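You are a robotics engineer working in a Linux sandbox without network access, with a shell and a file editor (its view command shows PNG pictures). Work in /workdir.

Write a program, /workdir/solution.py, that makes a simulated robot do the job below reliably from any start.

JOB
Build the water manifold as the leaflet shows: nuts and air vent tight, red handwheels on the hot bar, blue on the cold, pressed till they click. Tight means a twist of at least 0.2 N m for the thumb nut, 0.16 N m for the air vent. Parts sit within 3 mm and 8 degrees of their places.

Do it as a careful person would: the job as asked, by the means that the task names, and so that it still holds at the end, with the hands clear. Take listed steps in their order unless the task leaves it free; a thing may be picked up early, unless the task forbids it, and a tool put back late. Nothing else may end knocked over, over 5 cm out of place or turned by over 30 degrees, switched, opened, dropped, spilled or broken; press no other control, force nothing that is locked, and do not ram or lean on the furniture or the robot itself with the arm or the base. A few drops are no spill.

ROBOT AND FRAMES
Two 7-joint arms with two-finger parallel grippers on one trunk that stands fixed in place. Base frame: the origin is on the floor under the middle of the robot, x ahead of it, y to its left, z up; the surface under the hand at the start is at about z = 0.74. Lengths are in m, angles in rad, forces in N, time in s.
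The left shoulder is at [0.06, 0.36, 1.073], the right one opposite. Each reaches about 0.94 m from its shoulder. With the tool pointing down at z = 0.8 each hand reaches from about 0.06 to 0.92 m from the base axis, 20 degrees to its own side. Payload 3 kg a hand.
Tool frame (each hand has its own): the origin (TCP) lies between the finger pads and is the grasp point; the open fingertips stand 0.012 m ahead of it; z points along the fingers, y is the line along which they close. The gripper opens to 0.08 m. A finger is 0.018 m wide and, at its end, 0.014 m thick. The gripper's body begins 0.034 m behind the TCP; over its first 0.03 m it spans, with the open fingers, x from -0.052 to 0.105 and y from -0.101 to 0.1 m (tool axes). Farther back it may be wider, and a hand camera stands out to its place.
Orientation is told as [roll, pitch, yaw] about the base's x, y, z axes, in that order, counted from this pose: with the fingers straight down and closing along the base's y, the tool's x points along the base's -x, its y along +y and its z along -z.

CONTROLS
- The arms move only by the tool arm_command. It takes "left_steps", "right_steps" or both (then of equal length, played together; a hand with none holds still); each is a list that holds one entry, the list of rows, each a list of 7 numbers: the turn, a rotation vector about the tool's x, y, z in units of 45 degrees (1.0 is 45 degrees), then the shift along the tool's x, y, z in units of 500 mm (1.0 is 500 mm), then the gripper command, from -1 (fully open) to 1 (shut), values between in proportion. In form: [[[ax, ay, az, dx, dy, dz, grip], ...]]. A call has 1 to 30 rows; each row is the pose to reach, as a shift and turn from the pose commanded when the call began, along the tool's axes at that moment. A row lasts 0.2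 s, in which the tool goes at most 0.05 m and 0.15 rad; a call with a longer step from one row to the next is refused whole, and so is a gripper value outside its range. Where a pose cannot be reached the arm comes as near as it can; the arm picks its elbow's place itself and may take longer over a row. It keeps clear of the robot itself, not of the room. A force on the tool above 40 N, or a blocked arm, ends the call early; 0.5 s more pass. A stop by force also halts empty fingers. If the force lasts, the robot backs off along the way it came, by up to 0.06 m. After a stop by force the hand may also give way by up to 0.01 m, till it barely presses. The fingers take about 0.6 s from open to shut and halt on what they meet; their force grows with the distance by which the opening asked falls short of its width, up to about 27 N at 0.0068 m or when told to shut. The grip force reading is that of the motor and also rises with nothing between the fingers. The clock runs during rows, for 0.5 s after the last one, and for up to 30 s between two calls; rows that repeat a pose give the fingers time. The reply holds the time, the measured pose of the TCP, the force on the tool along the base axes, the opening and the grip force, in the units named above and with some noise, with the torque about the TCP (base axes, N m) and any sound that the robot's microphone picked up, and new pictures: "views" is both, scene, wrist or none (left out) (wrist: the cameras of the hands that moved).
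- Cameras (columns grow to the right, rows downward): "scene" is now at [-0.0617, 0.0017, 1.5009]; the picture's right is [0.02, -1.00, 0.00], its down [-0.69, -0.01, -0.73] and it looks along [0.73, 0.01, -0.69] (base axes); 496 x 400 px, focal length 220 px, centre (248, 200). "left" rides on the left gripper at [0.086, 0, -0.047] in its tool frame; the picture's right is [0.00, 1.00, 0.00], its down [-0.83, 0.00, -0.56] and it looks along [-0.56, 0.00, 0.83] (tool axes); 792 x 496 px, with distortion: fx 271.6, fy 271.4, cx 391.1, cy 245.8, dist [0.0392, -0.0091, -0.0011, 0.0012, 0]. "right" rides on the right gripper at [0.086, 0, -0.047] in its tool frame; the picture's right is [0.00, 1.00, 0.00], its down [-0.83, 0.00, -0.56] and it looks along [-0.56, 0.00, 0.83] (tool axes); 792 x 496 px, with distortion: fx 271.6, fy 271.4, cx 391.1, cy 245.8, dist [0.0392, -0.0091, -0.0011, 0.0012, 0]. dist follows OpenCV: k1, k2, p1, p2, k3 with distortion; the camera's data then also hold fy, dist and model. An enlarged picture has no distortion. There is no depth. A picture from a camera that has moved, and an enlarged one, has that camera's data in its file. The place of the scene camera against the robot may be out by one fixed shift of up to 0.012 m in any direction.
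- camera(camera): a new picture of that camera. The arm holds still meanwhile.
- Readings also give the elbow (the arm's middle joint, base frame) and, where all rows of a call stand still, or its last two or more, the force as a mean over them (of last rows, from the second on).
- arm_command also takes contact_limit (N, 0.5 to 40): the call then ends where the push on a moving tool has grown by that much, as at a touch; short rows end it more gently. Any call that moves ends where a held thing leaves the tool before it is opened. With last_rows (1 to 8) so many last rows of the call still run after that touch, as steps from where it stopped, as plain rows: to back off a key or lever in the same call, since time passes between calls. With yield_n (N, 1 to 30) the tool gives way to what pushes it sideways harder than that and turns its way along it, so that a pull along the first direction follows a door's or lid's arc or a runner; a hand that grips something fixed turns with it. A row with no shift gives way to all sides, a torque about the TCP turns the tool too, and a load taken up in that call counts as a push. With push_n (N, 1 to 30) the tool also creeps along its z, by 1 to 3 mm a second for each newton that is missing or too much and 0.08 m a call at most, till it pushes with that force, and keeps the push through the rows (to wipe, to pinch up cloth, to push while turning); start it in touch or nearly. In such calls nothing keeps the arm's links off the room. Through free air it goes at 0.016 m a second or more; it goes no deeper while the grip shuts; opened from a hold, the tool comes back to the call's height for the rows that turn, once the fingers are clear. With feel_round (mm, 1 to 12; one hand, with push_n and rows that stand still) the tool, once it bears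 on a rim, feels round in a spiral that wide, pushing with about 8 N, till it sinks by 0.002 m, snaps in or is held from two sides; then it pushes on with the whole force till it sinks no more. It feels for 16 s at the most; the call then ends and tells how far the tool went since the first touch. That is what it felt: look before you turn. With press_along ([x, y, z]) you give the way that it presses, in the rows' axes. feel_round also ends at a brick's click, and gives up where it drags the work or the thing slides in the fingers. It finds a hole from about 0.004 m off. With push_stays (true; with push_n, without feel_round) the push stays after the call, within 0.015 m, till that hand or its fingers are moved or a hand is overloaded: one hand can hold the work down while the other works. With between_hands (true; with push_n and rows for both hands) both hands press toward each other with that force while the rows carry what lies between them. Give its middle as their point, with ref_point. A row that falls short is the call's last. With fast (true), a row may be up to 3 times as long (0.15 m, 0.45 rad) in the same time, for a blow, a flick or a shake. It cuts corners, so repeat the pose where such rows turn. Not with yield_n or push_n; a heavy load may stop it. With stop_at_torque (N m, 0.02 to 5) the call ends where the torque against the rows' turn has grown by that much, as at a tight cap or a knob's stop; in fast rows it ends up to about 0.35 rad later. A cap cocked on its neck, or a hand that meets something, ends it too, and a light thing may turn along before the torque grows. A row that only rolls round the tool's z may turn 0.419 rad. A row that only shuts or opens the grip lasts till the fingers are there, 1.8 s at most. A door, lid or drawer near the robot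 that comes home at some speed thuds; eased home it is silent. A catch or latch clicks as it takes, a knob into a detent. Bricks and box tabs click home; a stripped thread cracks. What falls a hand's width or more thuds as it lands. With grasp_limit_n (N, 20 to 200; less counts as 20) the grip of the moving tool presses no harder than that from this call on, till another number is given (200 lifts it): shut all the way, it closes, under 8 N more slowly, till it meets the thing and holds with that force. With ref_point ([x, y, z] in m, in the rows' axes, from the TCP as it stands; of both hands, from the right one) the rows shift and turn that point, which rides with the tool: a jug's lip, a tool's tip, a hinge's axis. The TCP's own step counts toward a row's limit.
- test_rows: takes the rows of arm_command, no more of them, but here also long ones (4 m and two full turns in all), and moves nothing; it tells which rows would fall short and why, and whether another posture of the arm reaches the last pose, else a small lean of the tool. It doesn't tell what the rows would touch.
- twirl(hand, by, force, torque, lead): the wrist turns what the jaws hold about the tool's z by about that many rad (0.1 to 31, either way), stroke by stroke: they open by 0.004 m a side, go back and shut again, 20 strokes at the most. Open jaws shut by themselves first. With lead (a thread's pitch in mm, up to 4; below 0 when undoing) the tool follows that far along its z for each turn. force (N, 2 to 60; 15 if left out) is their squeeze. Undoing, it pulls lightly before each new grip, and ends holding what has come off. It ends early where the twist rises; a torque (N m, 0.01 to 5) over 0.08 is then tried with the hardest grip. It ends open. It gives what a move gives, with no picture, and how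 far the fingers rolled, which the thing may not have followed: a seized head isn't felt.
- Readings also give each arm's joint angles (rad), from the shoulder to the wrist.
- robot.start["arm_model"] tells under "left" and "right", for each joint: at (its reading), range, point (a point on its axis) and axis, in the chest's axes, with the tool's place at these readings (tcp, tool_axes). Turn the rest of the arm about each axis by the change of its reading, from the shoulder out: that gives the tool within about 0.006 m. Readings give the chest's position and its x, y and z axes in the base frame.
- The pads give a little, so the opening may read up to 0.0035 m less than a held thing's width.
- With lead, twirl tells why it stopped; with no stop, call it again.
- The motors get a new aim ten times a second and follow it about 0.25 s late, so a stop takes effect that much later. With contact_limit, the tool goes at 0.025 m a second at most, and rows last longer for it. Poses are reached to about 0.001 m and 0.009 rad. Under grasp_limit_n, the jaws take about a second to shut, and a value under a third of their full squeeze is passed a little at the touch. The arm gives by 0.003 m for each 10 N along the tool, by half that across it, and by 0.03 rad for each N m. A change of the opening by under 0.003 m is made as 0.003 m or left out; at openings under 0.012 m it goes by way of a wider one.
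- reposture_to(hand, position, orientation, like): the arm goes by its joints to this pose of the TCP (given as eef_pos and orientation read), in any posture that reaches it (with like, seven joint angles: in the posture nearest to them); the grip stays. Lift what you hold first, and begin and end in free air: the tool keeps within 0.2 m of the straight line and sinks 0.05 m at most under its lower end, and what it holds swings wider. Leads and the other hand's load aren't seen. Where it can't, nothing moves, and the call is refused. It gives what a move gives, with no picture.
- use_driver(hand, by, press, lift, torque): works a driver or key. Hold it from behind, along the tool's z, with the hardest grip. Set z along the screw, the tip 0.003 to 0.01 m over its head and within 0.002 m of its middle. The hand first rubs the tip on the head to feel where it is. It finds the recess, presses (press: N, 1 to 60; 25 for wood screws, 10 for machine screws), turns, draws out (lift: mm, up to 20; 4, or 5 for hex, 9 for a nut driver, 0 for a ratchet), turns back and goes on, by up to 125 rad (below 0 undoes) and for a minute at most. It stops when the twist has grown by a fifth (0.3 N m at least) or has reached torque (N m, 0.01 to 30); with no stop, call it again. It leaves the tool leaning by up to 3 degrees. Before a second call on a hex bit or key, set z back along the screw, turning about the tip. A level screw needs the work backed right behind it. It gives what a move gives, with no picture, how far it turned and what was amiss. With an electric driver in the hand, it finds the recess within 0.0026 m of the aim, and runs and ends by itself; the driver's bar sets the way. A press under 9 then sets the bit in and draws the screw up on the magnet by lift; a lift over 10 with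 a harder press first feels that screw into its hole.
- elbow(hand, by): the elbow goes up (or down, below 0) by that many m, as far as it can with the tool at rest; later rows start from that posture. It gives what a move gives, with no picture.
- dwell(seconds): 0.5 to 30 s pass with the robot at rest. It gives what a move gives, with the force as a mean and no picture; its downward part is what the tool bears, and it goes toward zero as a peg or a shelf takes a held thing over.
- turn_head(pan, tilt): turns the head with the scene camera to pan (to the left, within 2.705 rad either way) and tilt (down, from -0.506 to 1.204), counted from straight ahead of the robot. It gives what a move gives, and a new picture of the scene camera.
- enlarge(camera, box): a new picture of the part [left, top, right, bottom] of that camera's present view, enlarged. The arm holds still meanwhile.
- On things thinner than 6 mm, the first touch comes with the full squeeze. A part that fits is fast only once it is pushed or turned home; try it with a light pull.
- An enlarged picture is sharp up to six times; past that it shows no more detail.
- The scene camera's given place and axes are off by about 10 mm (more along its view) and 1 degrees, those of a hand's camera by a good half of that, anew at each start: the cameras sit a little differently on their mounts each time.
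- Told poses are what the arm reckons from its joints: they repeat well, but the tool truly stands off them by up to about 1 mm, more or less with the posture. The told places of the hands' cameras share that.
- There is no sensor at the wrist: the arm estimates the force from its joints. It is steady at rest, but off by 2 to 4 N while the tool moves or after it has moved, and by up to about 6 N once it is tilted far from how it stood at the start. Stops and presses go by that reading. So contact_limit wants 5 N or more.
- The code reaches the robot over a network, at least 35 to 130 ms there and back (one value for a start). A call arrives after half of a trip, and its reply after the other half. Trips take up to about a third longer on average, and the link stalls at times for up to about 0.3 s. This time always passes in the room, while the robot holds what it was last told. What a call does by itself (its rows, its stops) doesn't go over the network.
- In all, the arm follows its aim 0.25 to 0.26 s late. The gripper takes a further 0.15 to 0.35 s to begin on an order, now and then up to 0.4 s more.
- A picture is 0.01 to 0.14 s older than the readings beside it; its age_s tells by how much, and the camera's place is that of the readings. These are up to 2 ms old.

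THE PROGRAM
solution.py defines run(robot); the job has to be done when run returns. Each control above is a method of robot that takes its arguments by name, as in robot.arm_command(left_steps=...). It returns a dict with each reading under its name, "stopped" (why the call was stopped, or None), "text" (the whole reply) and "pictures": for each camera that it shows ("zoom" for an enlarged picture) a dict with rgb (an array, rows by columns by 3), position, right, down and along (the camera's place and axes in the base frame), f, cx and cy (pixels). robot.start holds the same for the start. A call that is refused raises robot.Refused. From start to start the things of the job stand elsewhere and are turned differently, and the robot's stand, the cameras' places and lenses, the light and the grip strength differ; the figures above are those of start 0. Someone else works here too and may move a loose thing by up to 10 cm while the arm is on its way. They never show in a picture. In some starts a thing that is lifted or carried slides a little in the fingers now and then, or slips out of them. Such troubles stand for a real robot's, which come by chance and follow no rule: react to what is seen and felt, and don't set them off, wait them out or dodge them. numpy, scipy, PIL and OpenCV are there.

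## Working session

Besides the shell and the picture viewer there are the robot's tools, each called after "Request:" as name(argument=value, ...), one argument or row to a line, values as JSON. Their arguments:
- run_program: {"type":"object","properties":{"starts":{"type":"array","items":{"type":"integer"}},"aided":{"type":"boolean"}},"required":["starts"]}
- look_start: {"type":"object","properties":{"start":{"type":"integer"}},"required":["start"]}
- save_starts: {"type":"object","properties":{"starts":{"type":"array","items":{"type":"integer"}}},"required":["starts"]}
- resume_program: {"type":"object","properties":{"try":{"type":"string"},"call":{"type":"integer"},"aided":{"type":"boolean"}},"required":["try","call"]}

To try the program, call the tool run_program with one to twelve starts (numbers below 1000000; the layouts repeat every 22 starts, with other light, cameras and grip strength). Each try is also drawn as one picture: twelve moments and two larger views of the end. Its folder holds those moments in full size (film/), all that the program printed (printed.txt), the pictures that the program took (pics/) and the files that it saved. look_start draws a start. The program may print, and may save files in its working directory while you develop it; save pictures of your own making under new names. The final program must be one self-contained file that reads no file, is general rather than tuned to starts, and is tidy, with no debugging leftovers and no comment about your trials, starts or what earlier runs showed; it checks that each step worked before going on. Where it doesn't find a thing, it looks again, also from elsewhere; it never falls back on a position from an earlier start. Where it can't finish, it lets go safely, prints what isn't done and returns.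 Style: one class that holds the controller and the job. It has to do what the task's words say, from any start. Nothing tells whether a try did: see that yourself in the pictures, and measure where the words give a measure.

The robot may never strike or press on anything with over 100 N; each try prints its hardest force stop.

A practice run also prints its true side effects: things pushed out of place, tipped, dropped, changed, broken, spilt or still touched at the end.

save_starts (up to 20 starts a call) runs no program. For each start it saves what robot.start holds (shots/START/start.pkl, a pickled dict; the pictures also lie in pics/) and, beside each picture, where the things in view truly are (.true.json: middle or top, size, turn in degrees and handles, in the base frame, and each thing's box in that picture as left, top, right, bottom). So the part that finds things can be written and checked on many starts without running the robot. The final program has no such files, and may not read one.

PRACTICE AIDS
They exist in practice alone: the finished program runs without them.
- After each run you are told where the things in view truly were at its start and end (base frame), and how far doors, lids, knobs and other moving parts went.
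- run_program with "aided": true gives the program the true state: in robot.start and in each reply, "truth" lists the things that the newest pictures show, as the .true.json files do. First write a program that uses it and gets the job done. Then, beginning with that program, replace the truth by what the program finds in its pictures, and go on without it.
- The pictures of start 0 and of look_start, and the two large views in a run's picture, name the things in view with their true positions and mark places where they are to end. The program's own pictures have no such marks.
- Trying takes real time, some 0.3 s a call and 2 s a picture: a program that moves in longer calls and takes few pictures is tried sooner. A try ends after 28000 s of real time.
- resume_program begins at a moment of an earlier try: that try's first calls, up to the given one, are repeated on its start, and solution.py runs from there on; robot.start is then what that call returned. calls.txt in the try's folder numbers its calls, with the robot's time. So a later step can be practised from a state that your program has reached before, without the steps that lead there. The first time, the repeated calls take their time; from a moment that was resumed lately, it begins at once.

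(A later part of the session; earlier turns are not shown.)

```bash
cd /workdir; cat src/m2.py src/m3.py
```

```text
    def assembly(self):
        return [SimpleNamespace(kind="board", pose=self.board),
                *(SimpleNamespace(kind=job.kind, pose=self.board @ job.seat) for job in self.done)]

    def survey(self, hand, y=None):
        """Finds anew the loose things on a hand's side of the table."""
        y = {"left": 0.37, "right": -0.28}[hand] if y is None else y
        view = self.overview(hand, y)
        wanted = {kind: count - sum(job.kind == kind for job in self.done) for kind, count in STOCK.items()}
        found = spot_things(view, wanted, self.assembly())
        for thing in self.loose:
            elsewhere = abs(thing.pose[1, 3] - y) > 0.25 and all(gap(thing, other) > 0.02 for other in found)
            if elsewhere and sum(other.kind == thing.kind for other in found) < wanted[thing.kind]:
                found.append(thing)
        self.loose = found

    def inspect(self, hand, kind, pose, tool, blockers=(), doubt=2 * MM):
        """Looks straight down on a thing, with the hand turned as in the given tool pose."""
        corners = carry(pose, SHAPES[kind].corners)
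        top = np.r_[corners.mean(0)[:2], corners[:, 2].max()]
        lean, facing = attitude(hand, tool)
        distance = max(0.15, 0.7 * np.ptp(SHAPES[kind].corners[:, 0]))
        spot = viewpoint(top, distance, facing, lean @ turn(facing * Z) @ -Y, 0.05 if kind in ROUND else 0.45)
        self.travel(hand, within_reach(hand, at_height(spot, max(spot[2, 3], TRAVEL))))
        return self.measure(hand, kind, pose, blockers, doubt)

    def measure(self, hand, kind, pose, blockers=(), doubt=2 * MM):
        """The pose of a thing that should stand about here, or None if the camera doesn't show it."""
        corners = carry(pose, SHAPES[kind].corners)
        view = self.look(hand, np.vstack([corners + 3 * doubt * way for way in (X, -X, Y, -Y)]))
        pose, support = settle(view, kind, pose, doubt, blockers)
        return pose if support > 0.45 else None

    def find_board(self, hand):
        view = self.overview(hand, self.board[1, 3], 0.72)
        blockers = [(SHAPES[job.kind], job.seat) for job in self.done]
        trials = [settle(view, "board", pose, blockers=[(body, pose @ seat, MM) for body, seat in blockers])
                  for pose in [self.board, *candidates(view, "board", [])]]
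        pose, support = max(trials, key=lambda trial: trial[1])
        log("board", pose[:3, 3], heading(pose[:3, 0]), [round(float(t[1]), 2) for t in trials])
        if support < 0.5:
            raise RuntimeError("the mounting board is not to be seen")
        self.board = at_height(pose, TABLE)

    # ------------------------------------------------------------ planning

    def grasps(self, hand, kind, pose, grip, tilt, heights):
        """Tool poses with this tilt that hold a part there, in reach and clear of other things; the best first."""
        point, points = carry(pose, (grip[0] * MM, 0, grip[1] * MM)), hand_points(grip[2] * MM)
        if kind in ROUND:
            facings = bearing(hand, point) + SIDE[hand] * np.arange(-0.3, 5, 0.3)
        else:
            facings = heading(pose[:3, 0]) + np.array([0, np.pi])
        options = []
        for facing in facings:
            axes = tool_axes(facing, tilt)
            tool = frame(point - 0.008 * np.sin(tilt) * turn(facing * Z) @ X, axes)
            room = headroom(heights, carry(tool, points))
            if spare_reach(hand, tool) > 0 and room > MM:
                aside = min(headroom(heights, carry(tool, points) + 4 * MM * way) for way in (X, -X, Y, -Y))
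                roll = SIDE[hand] * (attitude(hand, tool)[1] - bearing(hand, point))
                options.append((abs(roll - 0.3) + 10 * (aside < MM), tool))
        return [tool for _, tool in sorted(options, key=lambda option: option[0])]

    def route(self, thing, goal, tilts, heights):
        """A hand that can take a thing to the goal, with its poses at both ends; None if neither can."""
        around = relief(self.assembly() + [other for other in self.loose if other is not thing])
        hands = sorted(SIDE, key=lambda hand: -SIDE[hand] * thing.pose[1, 3])
        for grip, tilt, hand in itertools.product(GRIPS[thing.kind], tilts, hands):
            for start in self.grasps(hand, thing.kind, thing.pose, grip, tilt, around)[:2]:
                for end in self.grasps(hand, thing.kind, goal, grip, tilt, heights):
                    if not thing.kind.endswith("bar") or (end @ inverse(start) @ thing.pose)[:3, 0] @ goal[:3, 0] > 0:
                        return SimpleNamespace(thing=thing, hand=hand, grip=grip, start=start, end=end)
        return None

    def free_spots(self, kind, heights, near):
        """Poses on the table with room for a part, nearest first."""
        places = [np.array([x, y, TABLE]) for x in np.arange(0.6, 0.84, 0.02) for y in np.arange(-0.4, 0.5, 0.02)]
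        low, high = SHAPES[kind].corners.min(0) - 0.02, SHAPES[kind].corners.max(0) + 0.02
        ground = np.array([(x, y, 0) for x in np.arange(low[0], high[0], 0.006) for y in np.arange(low[1], high[1], 0.006)])
        for place in sorted(places, key=lambda place: np.linalg.norm(place - near)):
            for angle in (0,) if kind in ROUND else (0, np.pi / 2, np.pi, -np.pi / 2):
                spot = frame(place, turn(angle * Z))
                area = carry(spot, ground)
                if headroom(heights, area) > -MM and 0.55 < area[:, 0].min() and area[:, 0].max() < 0.96:
                    yield spot

    def plan(self, job):
        """The route of a part to its seat, or else to a spot on the table from which there is one."""
        seat, heights = self.board @ job.seat, relief(self.assembly() + self.loose)
        things = sorted((thing for thing in self.loose if thing.kind == job.kind),
                        key=lambda thing: np.linalg.norm(thing.pose[:2, 3] - (0.06, thing.pose[1, 3].clip(-0.36, 0.36))))
        if not things:
            raise RuntimeError(f"no {job.kind} is to be seen")
        for thing in things:
            route = self.route(thing, seat, SEAT_TILTS[job.kind], heights)
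            if route:
                return route, None
        for thing in things:
            for spot in itertools.islice(self.free_spots(job.kind, heights, (seat + thing.pose)[:3, 3] / 2), 150):
                if self.route(SimpleNamespace(kind=job.kind, pose=spot), seat, SEAT_TILTS[job.kind], heights):
                    route = self.route(thing, spot, TILTS, heights)
                    if route:
                        return route, spot
        raise RuntimeError(f"no hand can bring a {job.kind} to its place")

    # ------------------------------------------------------------ handling

    def pick(self, route):
        hand, thing = route.hand, route.thing
        width, opening = WIDTHS[thing.kind], route.grip[2]
        self.take_turn(hand)
        self.opening[hand] = FULL_OPENING
        pose = self.inspect(hand, thing.kind, thing.pose, route.start)
        if pose is None:
            raise RuntimeError(f"the {thing.kind} is not where it was")
        pose = at_height(pose, thing.pose[2, 3])
        grasp = pose @ inverse(thing.pose) @ route.start
        self.opening[hand] = opening * MM
        self.travel(hand, raised(grasp, 0.035))
        if self.measure(hand, thing.kind, pose) is None:
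            raise RuntimeError(f"the {thing.kind} has been moved")
        if not self.move(hand, grasp, step=0.005, contact_limit=10):
            raise RuntimeError(f"the fingers met something on the way down to the {thing.kind}")
        self.set_jaws(hand, 0.0)
        if not -5 * MM < self.width(hand) - width * MM < 2 * MM:
            raise RuntimeError(f"the {thing.kind} is not between the fingers")
        hold = inverse(self.tool(hand)) @ pose
        hold[1, 3] = 0
        self.held[hand] = SimpleNamespace(kind=thing.kind, pose=hold, grip=route.grip)
        self.loose = [other for other in self.loose if other is not thing]
        self.check_hold(hand)
        self.lift(hand)

    def lift(self, hand):
        here = self.tool(hand)
        if not self.move(hand, raised(here, 0.02), step=0.007, rest=0):
            raise RuntimeError(f"the {hand} hand was stopped while lifting ({self.state['stopped']})")
        self.travel(hand, at_height(here, max(TRAVEL, here[2, 3] + 0.02)))

    def check_hold(self, hand):
        """Looks where the part now sits between the fingers."""
        kind, hold = self.held[hand].kind, self.held[hand].pose
        view = self.look(hand, carry(self.tool(hand) @ hold, 1.3 * SHAPES[kind].corners))
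        view.blockers.pop()
        pose, support = fit([view], SHAPES[kind], view.hand @ hold, [1.5 * MM, 0.3 * MM, MM, 0, 0.02, 0],
                            pivot=view.hand)
        seen = inverse(view.hand) @ pose
        log("hold", kind, ((seen - hold)[:3, 3] * 1e3).round(2), Rotation.from_matrix((seen @ inverse(hold))[:3, :3]).as_rotvec()[1].round(3), round(float(support), 2))
        shift, ray = (seen - hold)[:3, 3], unit(hold[:3, 3] - self.mount[hand][:3, 3])
        if support < 0.45:
            raise RuntimeError(f"the {kind} is not seen between the fingers")
        if np.linalg.norm(np.cross(shift, ray)) > MM or abs(shift @ ray) > 3 * MM:
            self.held[hand].pose = seen

    def aim(self, hand, goal, planned):
        """The tool pose, turned about as planned, that puts the held part at the goal."""
        held = self.held[hand]
        angle = heading(planned[:3, 1]) - heading((goal @ inverse(held.pose))[:3, 1])
        if held.kind not in ROUND:
            angle = np.pi * np.round(angle / np.pi)
        return goal @ frame(axes=turn(angle * Z)) @ inverse(held.pose)

    def line_up(self, hand, target):
        for _ in range(3):
            if np.linalg.norm((self.tool(hand) - target)[:2, 3]) > 0.4 * MM:
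                self.move(hand, target)

    def lower(self, hand, target, limit=10):
        """Comes down till something bears the load; gives the height left over the target."""
        self.move(hand, raised(target, -0.004), step=0.002, rest=0, contact_limit=limit)
        return self.tool(hand)[2, 3] - target[2, 3]

    def release(self, hand):
        self.set_jaws(hand, self.held[hand].grip[2] * MM)
        self.held[hand] = None
        self.lift(hand)

    def set_down(self, hand, spot, planned):
        kind = self.held[hand].kind
        self.travel(hand, raised(self.aim(hand, spot, planned), 0.02))
        self.check_hold(hand)
        self.lower(hand, self.aim(hand, spot, planned), 6)
        self.release(hand)
        self.loose.append(SimpleNamespace(kind=kind, pose=spot))

    def draw_board_near(self):
        """Draws the board by its studs to where both hands reach all over it."""
        studs = {hand: carry(self.board, (x * MM, 0, 0.075)) for hand, x in STUDS.items()}
        if max(stud[0] for stud in studs.values()) < 0.715:
            return
        hooks = {}
        for hand, stud in studs.items():
            axes = tool_axes(SIDE[hand] * np.pi / 2)
            leaning = (frame(stud, turn(-lean * Y) @ axes) for lean in (0, 0.1, 0.2, 0.3, 0.4))
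            hooks[hand] = next(pose for pose in leaning if spare_reach(hand, pose) > 0.005)
            self.opening[hand] = 0.03
        self.move_both({hand: at_height(pose, TRAVEL) for hand, pose in hooks.items()})
        if self.move_both(hooks, step=0.005, contact_limit=10):
            drawn = {hand: frame((0.70 - 0.011, *pose[1:3, 3]), pose[:3, :3]) for hand, pose in hooks.items()}
            self.move_both(drawn, step=0.006)
            self.move_both({hand: frame(0.008 * X) @ self.tool(hand) for hand in SIDE})
        self.move_both({hand: at_height(self.tool(hand), TRAVEL) for hand in SIDE})

    # ------------------------------------------------------------ fitting

    def fetch(self, job):
        """Takes up a part for this task in a grip that suits its seat."""
        self.survey("left" if job.kind in ("hot bar", "clamp", "insert") else "right")
        for _ in range(3):
            route, spot = self.plan(job)
            log("route", job.name, route.hand, route.grip, route.thing.pose[:3, 3], attitude(route.hand, route.start), attitude(route.hand, route.end), None if spot is None else spot[:3, 3])
            self.pick(route)
            if spot is None:
                return route
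            self.set_down(route.hand, spot, route.end)
        raise RuntimeError(f"the {job.kind} could not be brought within reach")

    def bring(self, job, route):
        """Holds the part just over its seat; gives the tool pose at which it would be home."""
        hand, host = route.hand, self.board @ job.host_pose
        blockers = [(SHAPES[thing.kind], thing.pose, MM) for thing in self.assembly()[1:]]
        if job.host == "board":
            self.travel(hand, raised(route.end, 0.042))
            seen = self.measure(hand, "board", host, blockers)
        else:
            seen = self.inspect(hand, job.host, host, route.end)
        if seen is None:
            raise RuntimeError(f"the {job.host} is not where it was")
        goal = at_height(seen, host[2, 3]) @ inverse(job.host_pose) @ job.seat
        self.travel(hand, raised(self.aim(hand, goal, route.end), ENTRY[job.kind][0] * MM + 0.008))
        self.check_hold(hand)
        home = self.aim(hand, goal, route.end)
        self.line_up(hand, raised(home, ENTRY[job.kind][0] * MM + 0.005))
        return home
```

```bash
cd /workdir; cat src/m4.py src/debug.py dev/d_all.py dev/d_drop.py dev/full.py dev/t_plan.py dev/ed.py dev/lib.py dev/lg.sh; ls runs; df -h . | tail -1
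```

```text
    def push(self, hand, home, force, until=lambda: False):
        """Pushes straight down in short steps, each of which takes out the arm's sideways give."""
        for _ in range(24):
            if until() or self.state[f"{hand}_force"][2] > force or self.tool(hand)[2, 3] < home[2, 3] - 3 * MM:
                break
            self.move(hand, at_height(home, self.tool(hand)[2, 3] - 2.5 * MM), step=1.3 * MM, rest=0)
        return self.tool(hand)[2, 3] - home[2, 3]

    def ease_off(self, hand):
        """Takes the load off a hand that is pressing down."""
        self.move(hand, raised(self.tool(hand), max(self.state[f"{hand}_force"][2], 0) * 0.5 * MM), step=0.004)

    def jiggle(self, hand, sway):
        """Rubs the held part round on what it rests on, so that it can slip in."""
        here = self.tool(hand)
        ways = np.array([unit(here[:3, 0] * [1, 1, 0]), here[:3, 1] * (1 if self.held[hand].kind in ROUND else 0.4)])
        shifts = [sway * min(k / 3, 1, (24 - k) / 3) * np.array([np.cos(0.6 * k), np.sin(0.6 * k)]) @ ways
                  for k in range(1, 25)]
        self.play({hand: [frame(shift - 3 * MM * Z) @ here for shift in shifts]})

    def enter(self, job, hand, home):
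        """Lowers the held part until it has entered what takes it; gives the height left."""
        for sway in (0, 1.5 * MM, 2.5 * MM):
            if sway:
                self.jiggle(hand, sway)
            left = self.lower(hand, frame(np.r_[self.tool(hand)[:2, 3], home[2, 3]], home[:3, :3]) if sway else home)
            log("left", job.name, round(left * 1e3, 1), sway)
            if left < ENTRY[job.kind][1] * MM:
                return left
        raise RuntimeError(f"the {job.kind} does not go in")

    def screw_tight(self, hand, kind, home, left):
        lead, torque = THREADS[kind]
        for by in (31, 31, 31, 12, 12):
            reply = self.call("twirl", hand=hand, by=by, force=28, torque=torque, lead=lead)
            self.opening[hand] = self.width(hand)
            left -= reply["fingers rolled"] / (2 * np.pi) * lead * MM
            if "rose to the torque" in reply["text"]:
                break
            self.move(hand, frame(home[:3, 3] + max(left, 0) * Z, self.tool(hand)[:3, :3]))
        self.call("twirl", hand=hand, by=1.5, force=28, torque=torque, lead=lead)
        self.unwind(hand)

    def unwind(self, hand):
        """Rolls the wrist back from the end of its range."""
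        way = -SIDE[hand] * np.sign(self.state[f"{hand}_joint angles"][6] + np.pi / 4)
        here = self.tool(hand)
        self.play({hand: [frame(here[:3, 3], turn(way * 0.12 * k * Z) @ here[:3, :3]) for k in range(1, 8)]})

    def press_home(self, hand, top, opening):
        """Presses with the fingertips on a face that is home at the given point; gives the height left."""
        facing = attitude(hand, self.tool(hand))[1]
        home = frame(top + 0.012 * Z, tool_axes(facing))
        if spare_reach(hand, home) < 0:
            hand = "left" if hand == "right" else "right"
            home = frame(home[:3, 3], tool_axes(bearing(hand, top) + 0.3 * SIDE[hand]))
            self.take_turn(hand)
        self.opening[hand] = opening
        self.travel(hand, raised(home, 0.03), height=home[2, 3] + 0.03)
        self.line_up(hand, raised(home, 0.02))
        self.lower(hand, home, 6)
        left = self.push(hand, home, 30, lambda: self.clicked)
        self.lift(hand)
        return left

    def install(self, job):
        route = self.fetch(job)
        hand, home = route.hand, self.bring(job, route)
        goal = (home @ self.held[hand].pose)[:3, 3]
        self.clicked = False
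        left = self.enter(job, hand, home)
        if job.kind in THREADS:
            self.screw_tight(hand, job.kind, home, left)
        elif job.kind == "insert":
            self.push(hand, home, 13, lambda: self.tool(hand)[2, 3] - home[2, 3] < 9 * MM)
        elif job.kind in ROUND:
            self.push(hand, home, 20, lambda: self.clicked)
        self.ease_off(hand)
        self.release(hand)
        if job.kind == "insert":
            log("pressed", job.name, round(1e3 * self.press_home(hand, goal + 0.0257 * Z, 0.012), 1))
        elif job.kind.endswith("wheel") and not self.clicked:
            log("pressed", job.name, round(1e3 * self.press_home(hand, goal + 0.017 * Z, 0.0), 1), self.clicked)
        self.done.append(job)

    def recover(self):
        """Gets both hands up and empty after a step has gone wrong."""
        for hand in SIDE:
            held = self.held[hand]
            if held and self.width(hand) < (WIDTHS[held.kind] - 6) * MM:
                self.held[hand] = held = None
            if not held:
                self.set_jaws(hand, np.clip(self.width(hand) + 0.008, 0.03, FULL_OPENING))
            self.lift(hand)
            if held:
                self.put_aside(hand)
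        self.find_board("right")

    def put_aside(self, hand):
        held, tool = self.held[hand], self.tool(hand)
        heights, tilt = relief(self.assembly() + self.loose), np.linalg.norm(attitude(hand, tool)[0])
        for spot in self.free_spots(held.kind, heights, np.array([0.68, 0.3 * SIDE[hand], TABLE])):
            for planned in self.grasps(hand, held.kind, spot, held.grip, tilt, heights):
                if planned[:3, 1] @ self.aim(hand, spot, planned)[:3, 1] > 0.9:
                    return self.set_down(hand, spot, planned)
        raise RuntimeError(f"there is no room to put the {held.kind} down")

    def attempt(self, job):
        for _ in range(5):
            try:
                return self.install(job)
            except RuntimeError as trouble:
                print(f"{job.name}: {trouble}")
                self.recover()
        raise RuntimeError(f"the {job.name} could not be fitted")

    def prepare(self):
        for hand in SIDE:
            self.calibrate(hand)
        self.draw_board_near()
        self.find_board("right")
        self.survey("right")

    def build(self):
        if self.board is None:
            self.prepare()
        for job in TASKS[len(self.done):]:
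            self.attempt(job)
        for hand in SIDE:
            self.park(hand)


def run(robot):
    ManifoldBuilder(robot).build()
import pickle, base64, traceback, functools
np.set_printoptions(precision=4, suppress=True, linewidth=200)
LOG = open('log.txt', 'w'); CALLS = [0]; PICS = [0]
KEEP = ('opening', 'mount', 'white', 'level', 'board', 'loose', 'done')
def log(*a):
    print(f'[{CALLS[0]}]', *a, file=LOG, flush=True)
_call = ManifoldBuilder.call
def call(self, control, **k):
    r = _call(self, control, **k); CALLS[0] += 1
    h = k.get('hand') or ('left' if 'left_steps' in k else 'right')
    if control not in ('camera', 'enlarge'):
        o = {a: b for a, b in k.items() if not a.endswith('_steps')}
        extra = [l for l in r['text'].splitlines() if not l.startswith(('left_', 'right_', 'time_s', 'chest', 'head', 'left joints', 'right joints'))]
        log(control, h, o, 'pos', self.tool(h)[:3, 3], 'w', r[h + '_width'], 'g', r[h + '_grip_force'], 'F', r[h + '_force'], 'T', r[h + '_ft_torque'], '|', ' '.join(extra))
    elif 'truth' in r: log('   truth', [(t['name'], t['centre'], t['yaw'], t['tilt']) for t in r['truth'] if np.linalg.norm(np.subtract(t['centre'], self.tool(k['camera'])[:3, 3])) < 0.035])
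    return r
ManifoldBuilder.call = call
def snap(self, name):
    pickle.dump(dict({k: getattr(self, k) for k in KEEP}, calls=CALLS[0], held=self.held, pictures={h: dict(f=p['f'], cx=p['cx'], cy=p['cy']) for h, p in self.pictures.items()}), open(f'state_{CALLS[0]:04d}_{name}.pkl', 'wb'))
def begin(robot):
    b = ManifoldBuilder(robot)
    if STATE:
        b.__dict__.update(pickle.loads(base64.b64decode(STATE))); CALLS[0] = b.calls
        b.done = [j for j in TASKS if j.name in [d.name for d in b.done]]
        for p in b.pictures.values(): p['rgb'] = np.zeros((496, 792, 3), np.uint8)
    return b
def keep(view, name):
    d = {k: v for k, v in vars(view).items() if k not in ('tint', 'blockers', 'rgb')}
    d['png'] = cv2.imencode('.png', view.rgb)[1]
    pickle.dump(d, open(f'view_{name}.pkl', 'wb'))
_settle = settle; QUIET = [0]
def settle(view, kind, pose, *a, **k):
    p, s = _settle(view, kind, pose, *a, **k)
    if not QUIET[0]: log('  settle', kind, p[:3, 3], 'd', ((p - pose)[:3, 3] * 1e3).round(2), 'yaw', round(heading(p[:3, 0]), 4), 'sup', round(float(s), 2))
    return p, s
_fit = fit
def fit(views, body, pose, slack, blockers=(), pivot=None):
    p, s = _fit(views, body, pose, slack, blockers, pivot)
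    if not QUIET[0]:
        im = views[0].rgb.copy()
        for q in project(views[0], outline(views[0], body, p, blockers)[0][::4]): cv2.circle(im, tuple((q * 8).astype(int)), 6, (0, 255, 0), -1, cv2.LINE_AA, 3)
        PICS[0] += 1; cv2.imwrite(f'fit_{CALLS[0]:04d}_{PICS[0]}.jpg', im[..., ::-1])
    return p, s
_spot = spot_things
def spot_things(view, wanted, known):
    QUIET[0] = 1; f = _spot(view, wanted, known); QUIET[0] = 0
    keep(view, f'{CALLS[0]:04d}')
    log('  spotted', [(t.kind, *t.pose[:2, 3].round(3).tolist()) for t in f]); return f
_attempt = ManifoldBuilder.attempt
def attempt(self, job):
    snap(self, job.name.replace(' ', '_')); log('=====', job.name); return _attempt(self, job)
ManifoldBuilder.attempt = attempt
_rec = ManifoldBuilder.recover
def recover(self):
    import sys; log('TROUBLE', sys.exc_info()[1]); snap(self, 'trouble'); return _rec(self)
ManifoldBuilder.recover = recover
def run(robot):
    b = begin(robot)
    try:
        b.build()
    except Exception:
        snap(b, 'crash'); print(traceback.format_exc()[-700:])
    print('done', len(b.done))
def run(robot):
    b = begin(robot)
    rng = np.random.default_rng(int(robot.start['left_eef_pos'][0]*1e5))
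    try:
        b.prepare()
        for job in TASKS[:4]:
            b.attempt(job)
        drops = []
        for job in [TASKS[i] for i in (5, 6, 7, 9, 10, 12, 13, 15, 16, 18)]:
            try:
                b.survey('left' if job.kind == 'insert' else 'right')
                b.loose = [t for t in b.loose if t.kind != 'insert' or t.pose[2, 3] > 0.741]
                route, spot = b.plan(job)
                b.pick(route)
            except RuntimeError as e:
                log('skip', job.name, e); b.recover(); continue
            hand = route.hand
            here, there = b.tool(hand), at_height(route.end, TRAVEL)
            poses = path(hand, here, there, row_count(hand, here, there, 0.04))
            k = int(rng.integers(0, len(poses) + 1))
            rows = [row(here, p, 0.0 if i < k - 2 else 0.06) for i, p in enumerate(poses + poses[-1:] * 3)]
            b.call('arm_command', **{hand + '_steps': [rows[:30]]}); b.opening[hand] = 0.08; b.held[hand] = None
            log('DROP', job.name, k, len(poses))
            y = (poses[min(k, len(poses) - 1)][1, 3])
            view = b.overview(hand, float(np.clip(y, -0.28, 0.37))); keep(view, f'drop{CALLS[0]:04d}')
            log('TRUTH', [(t['name'], t['centre'], t['yaw'], t['tilt']) for t in b.state.get('truth', [])])
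        for hand, y in (('left', 0.37), ('left', 0.06), ('right', -0.28)):
            view = b.overview(hand, y); keep(view, f'end{CALLS[0]:04d}')
            log('TRUTH', [(t['name'], t['centre'], t['yaw'], t['tilt']) for t in b.state.get('truth', [])])
        snap(b, 'end')
    except Exception:
        snap(b, 'crash'); print(traceback.format_exc()[-400:])
import sys,pickle,time,glob,json; sys.path.insert(0,'/workdir/dev')
exec(''.join(open(f).read() for f in ['/workdir/src/core.py','/workdir/src/arm.py','/workdir/src/find.py','/workdir/src/plan.py',*sorted(glob.glob('/workdir/src/m[0-9].py'))]))
np.set_printoptions(precision=4, suppress=True, linewidth=200)
def log(*a): pass
def load(f):
    b=ManifoldBuilder.__new__(ManifoldBuilder); b.__dict__.update(pickle.load(open(f,'rb'))); return b
exec(open('/workdir/dev/full.py').read())
for f in sys.argv[1:]:
    b=load(f); b.done=[j for j in TASKS if j.name in [d.name for d in b.done]]
    print(f)
    for job in TASKS[len(b.done):]:
        t0=time.time()
        try:
            for _ in range(3):
                r,spot=b.plan(job)
                b.loose=[o for o in b.loose if o is not r.thing]
                if spot is not None: b.loose.append(SimpleNamespace(kind=job.kind,pose=spot))
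                tilt=np.linalg.norm(attitude(r.hand,r.start)[0])
                if spot is not None or tilt>0.01 or r.grip!=GRIPS[job.kind][0]: print('  ',job.name,r.hand,r.grip,'tilt',round(tilt,2),None if spot is None else spot[:2,3],round(time.time()-t0,1))
                if spot is None: break
        except RuntimeError as e: print('  ',job.name,'FAIL',e)
        b.done.append(job)
def sub(f,a,b):
    s=open(f).read(); assert s.count(a)==1,(f,s.count(a),a); open(f,'w').write(s.replace(a,b))
def between(f,a,b,new):
    s=open(f).read(); assert s.count(a)==1,(f,s.count(a),a); i=s.index(a); j=s.index(b,i+len(a)) if b else len(s); open(f,'w').write(s[:i]+new+s[j:])
import sys,pickle,time; sys.path.insert(0,'/workdir/dev')
exec(''.join(open(f'/workdir/src/{n}.py').read() for n in('core','arm','find')))
from sheet import sheet
def mkview(pic,pos,mount=MOUNT):
    axes=Rotation.from_matrix(np.c_[pic['right'],pic['down'],pic['along']]).as_matrix()
    H=frame(pos,axes@MOUNT[:3,:3].T); v=make_view(pic,H@mount); v.hand=H; v.white=table_tint(v); return v
def draw(view,pts,col=(0,255,0),im=None):
    im=view.rgb.copy() if im is None else im
    for p in project(view,pts): cv2.circle(im,tuple((p*8).astype(int)),5,col,-1,cv2.LINE_AA,3)
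    return im
def loadview(f):
    d=pickle.load(open(f,'rb')); rgb=cv2.imdecode(d.pop('png'),1)
    v=make_view(dict(rgb=rgb,f=1,cx=0,cy=0),d['camera']); vars(v).update(d); return v
#!/bin/bash
# lg.sh RUN FROM TO
awk -v a=${2:-0} -v b=${3:-99999} '{n=substr($1,2,length($1)-2)+0; if(n>=a&&n<=b) print}' runs/${1%/}/log.txt | sed -e 's/arm_command/ac/' -e 's/ {}//' -e 's/ T \[[^]]*\]//' -e 's/ | *$//' | cut -c1-${W:-250}
003_start0
004_start2
005_start2
006_start2
007_start2
008_start13
008_start17
008_start18
008_start5
009_start18
010_start0
010_start18
010_start2
010_start5
011_start2
012_start2
013_start2
014_start2
015_start2
016_start2
017_start2
018_start2
019_start2
020_start0
020_start18
020_start5
021_start0
021_start1
021_start10
021_start11
021_start12
021_start3
021_start4
021_start5
021_start6
021_start7
021_start8
021_start9
022_start13
022_start14
022_start3
022_start5
022_start8
/dev/vda        252G  3.5G   78G   5% /
```

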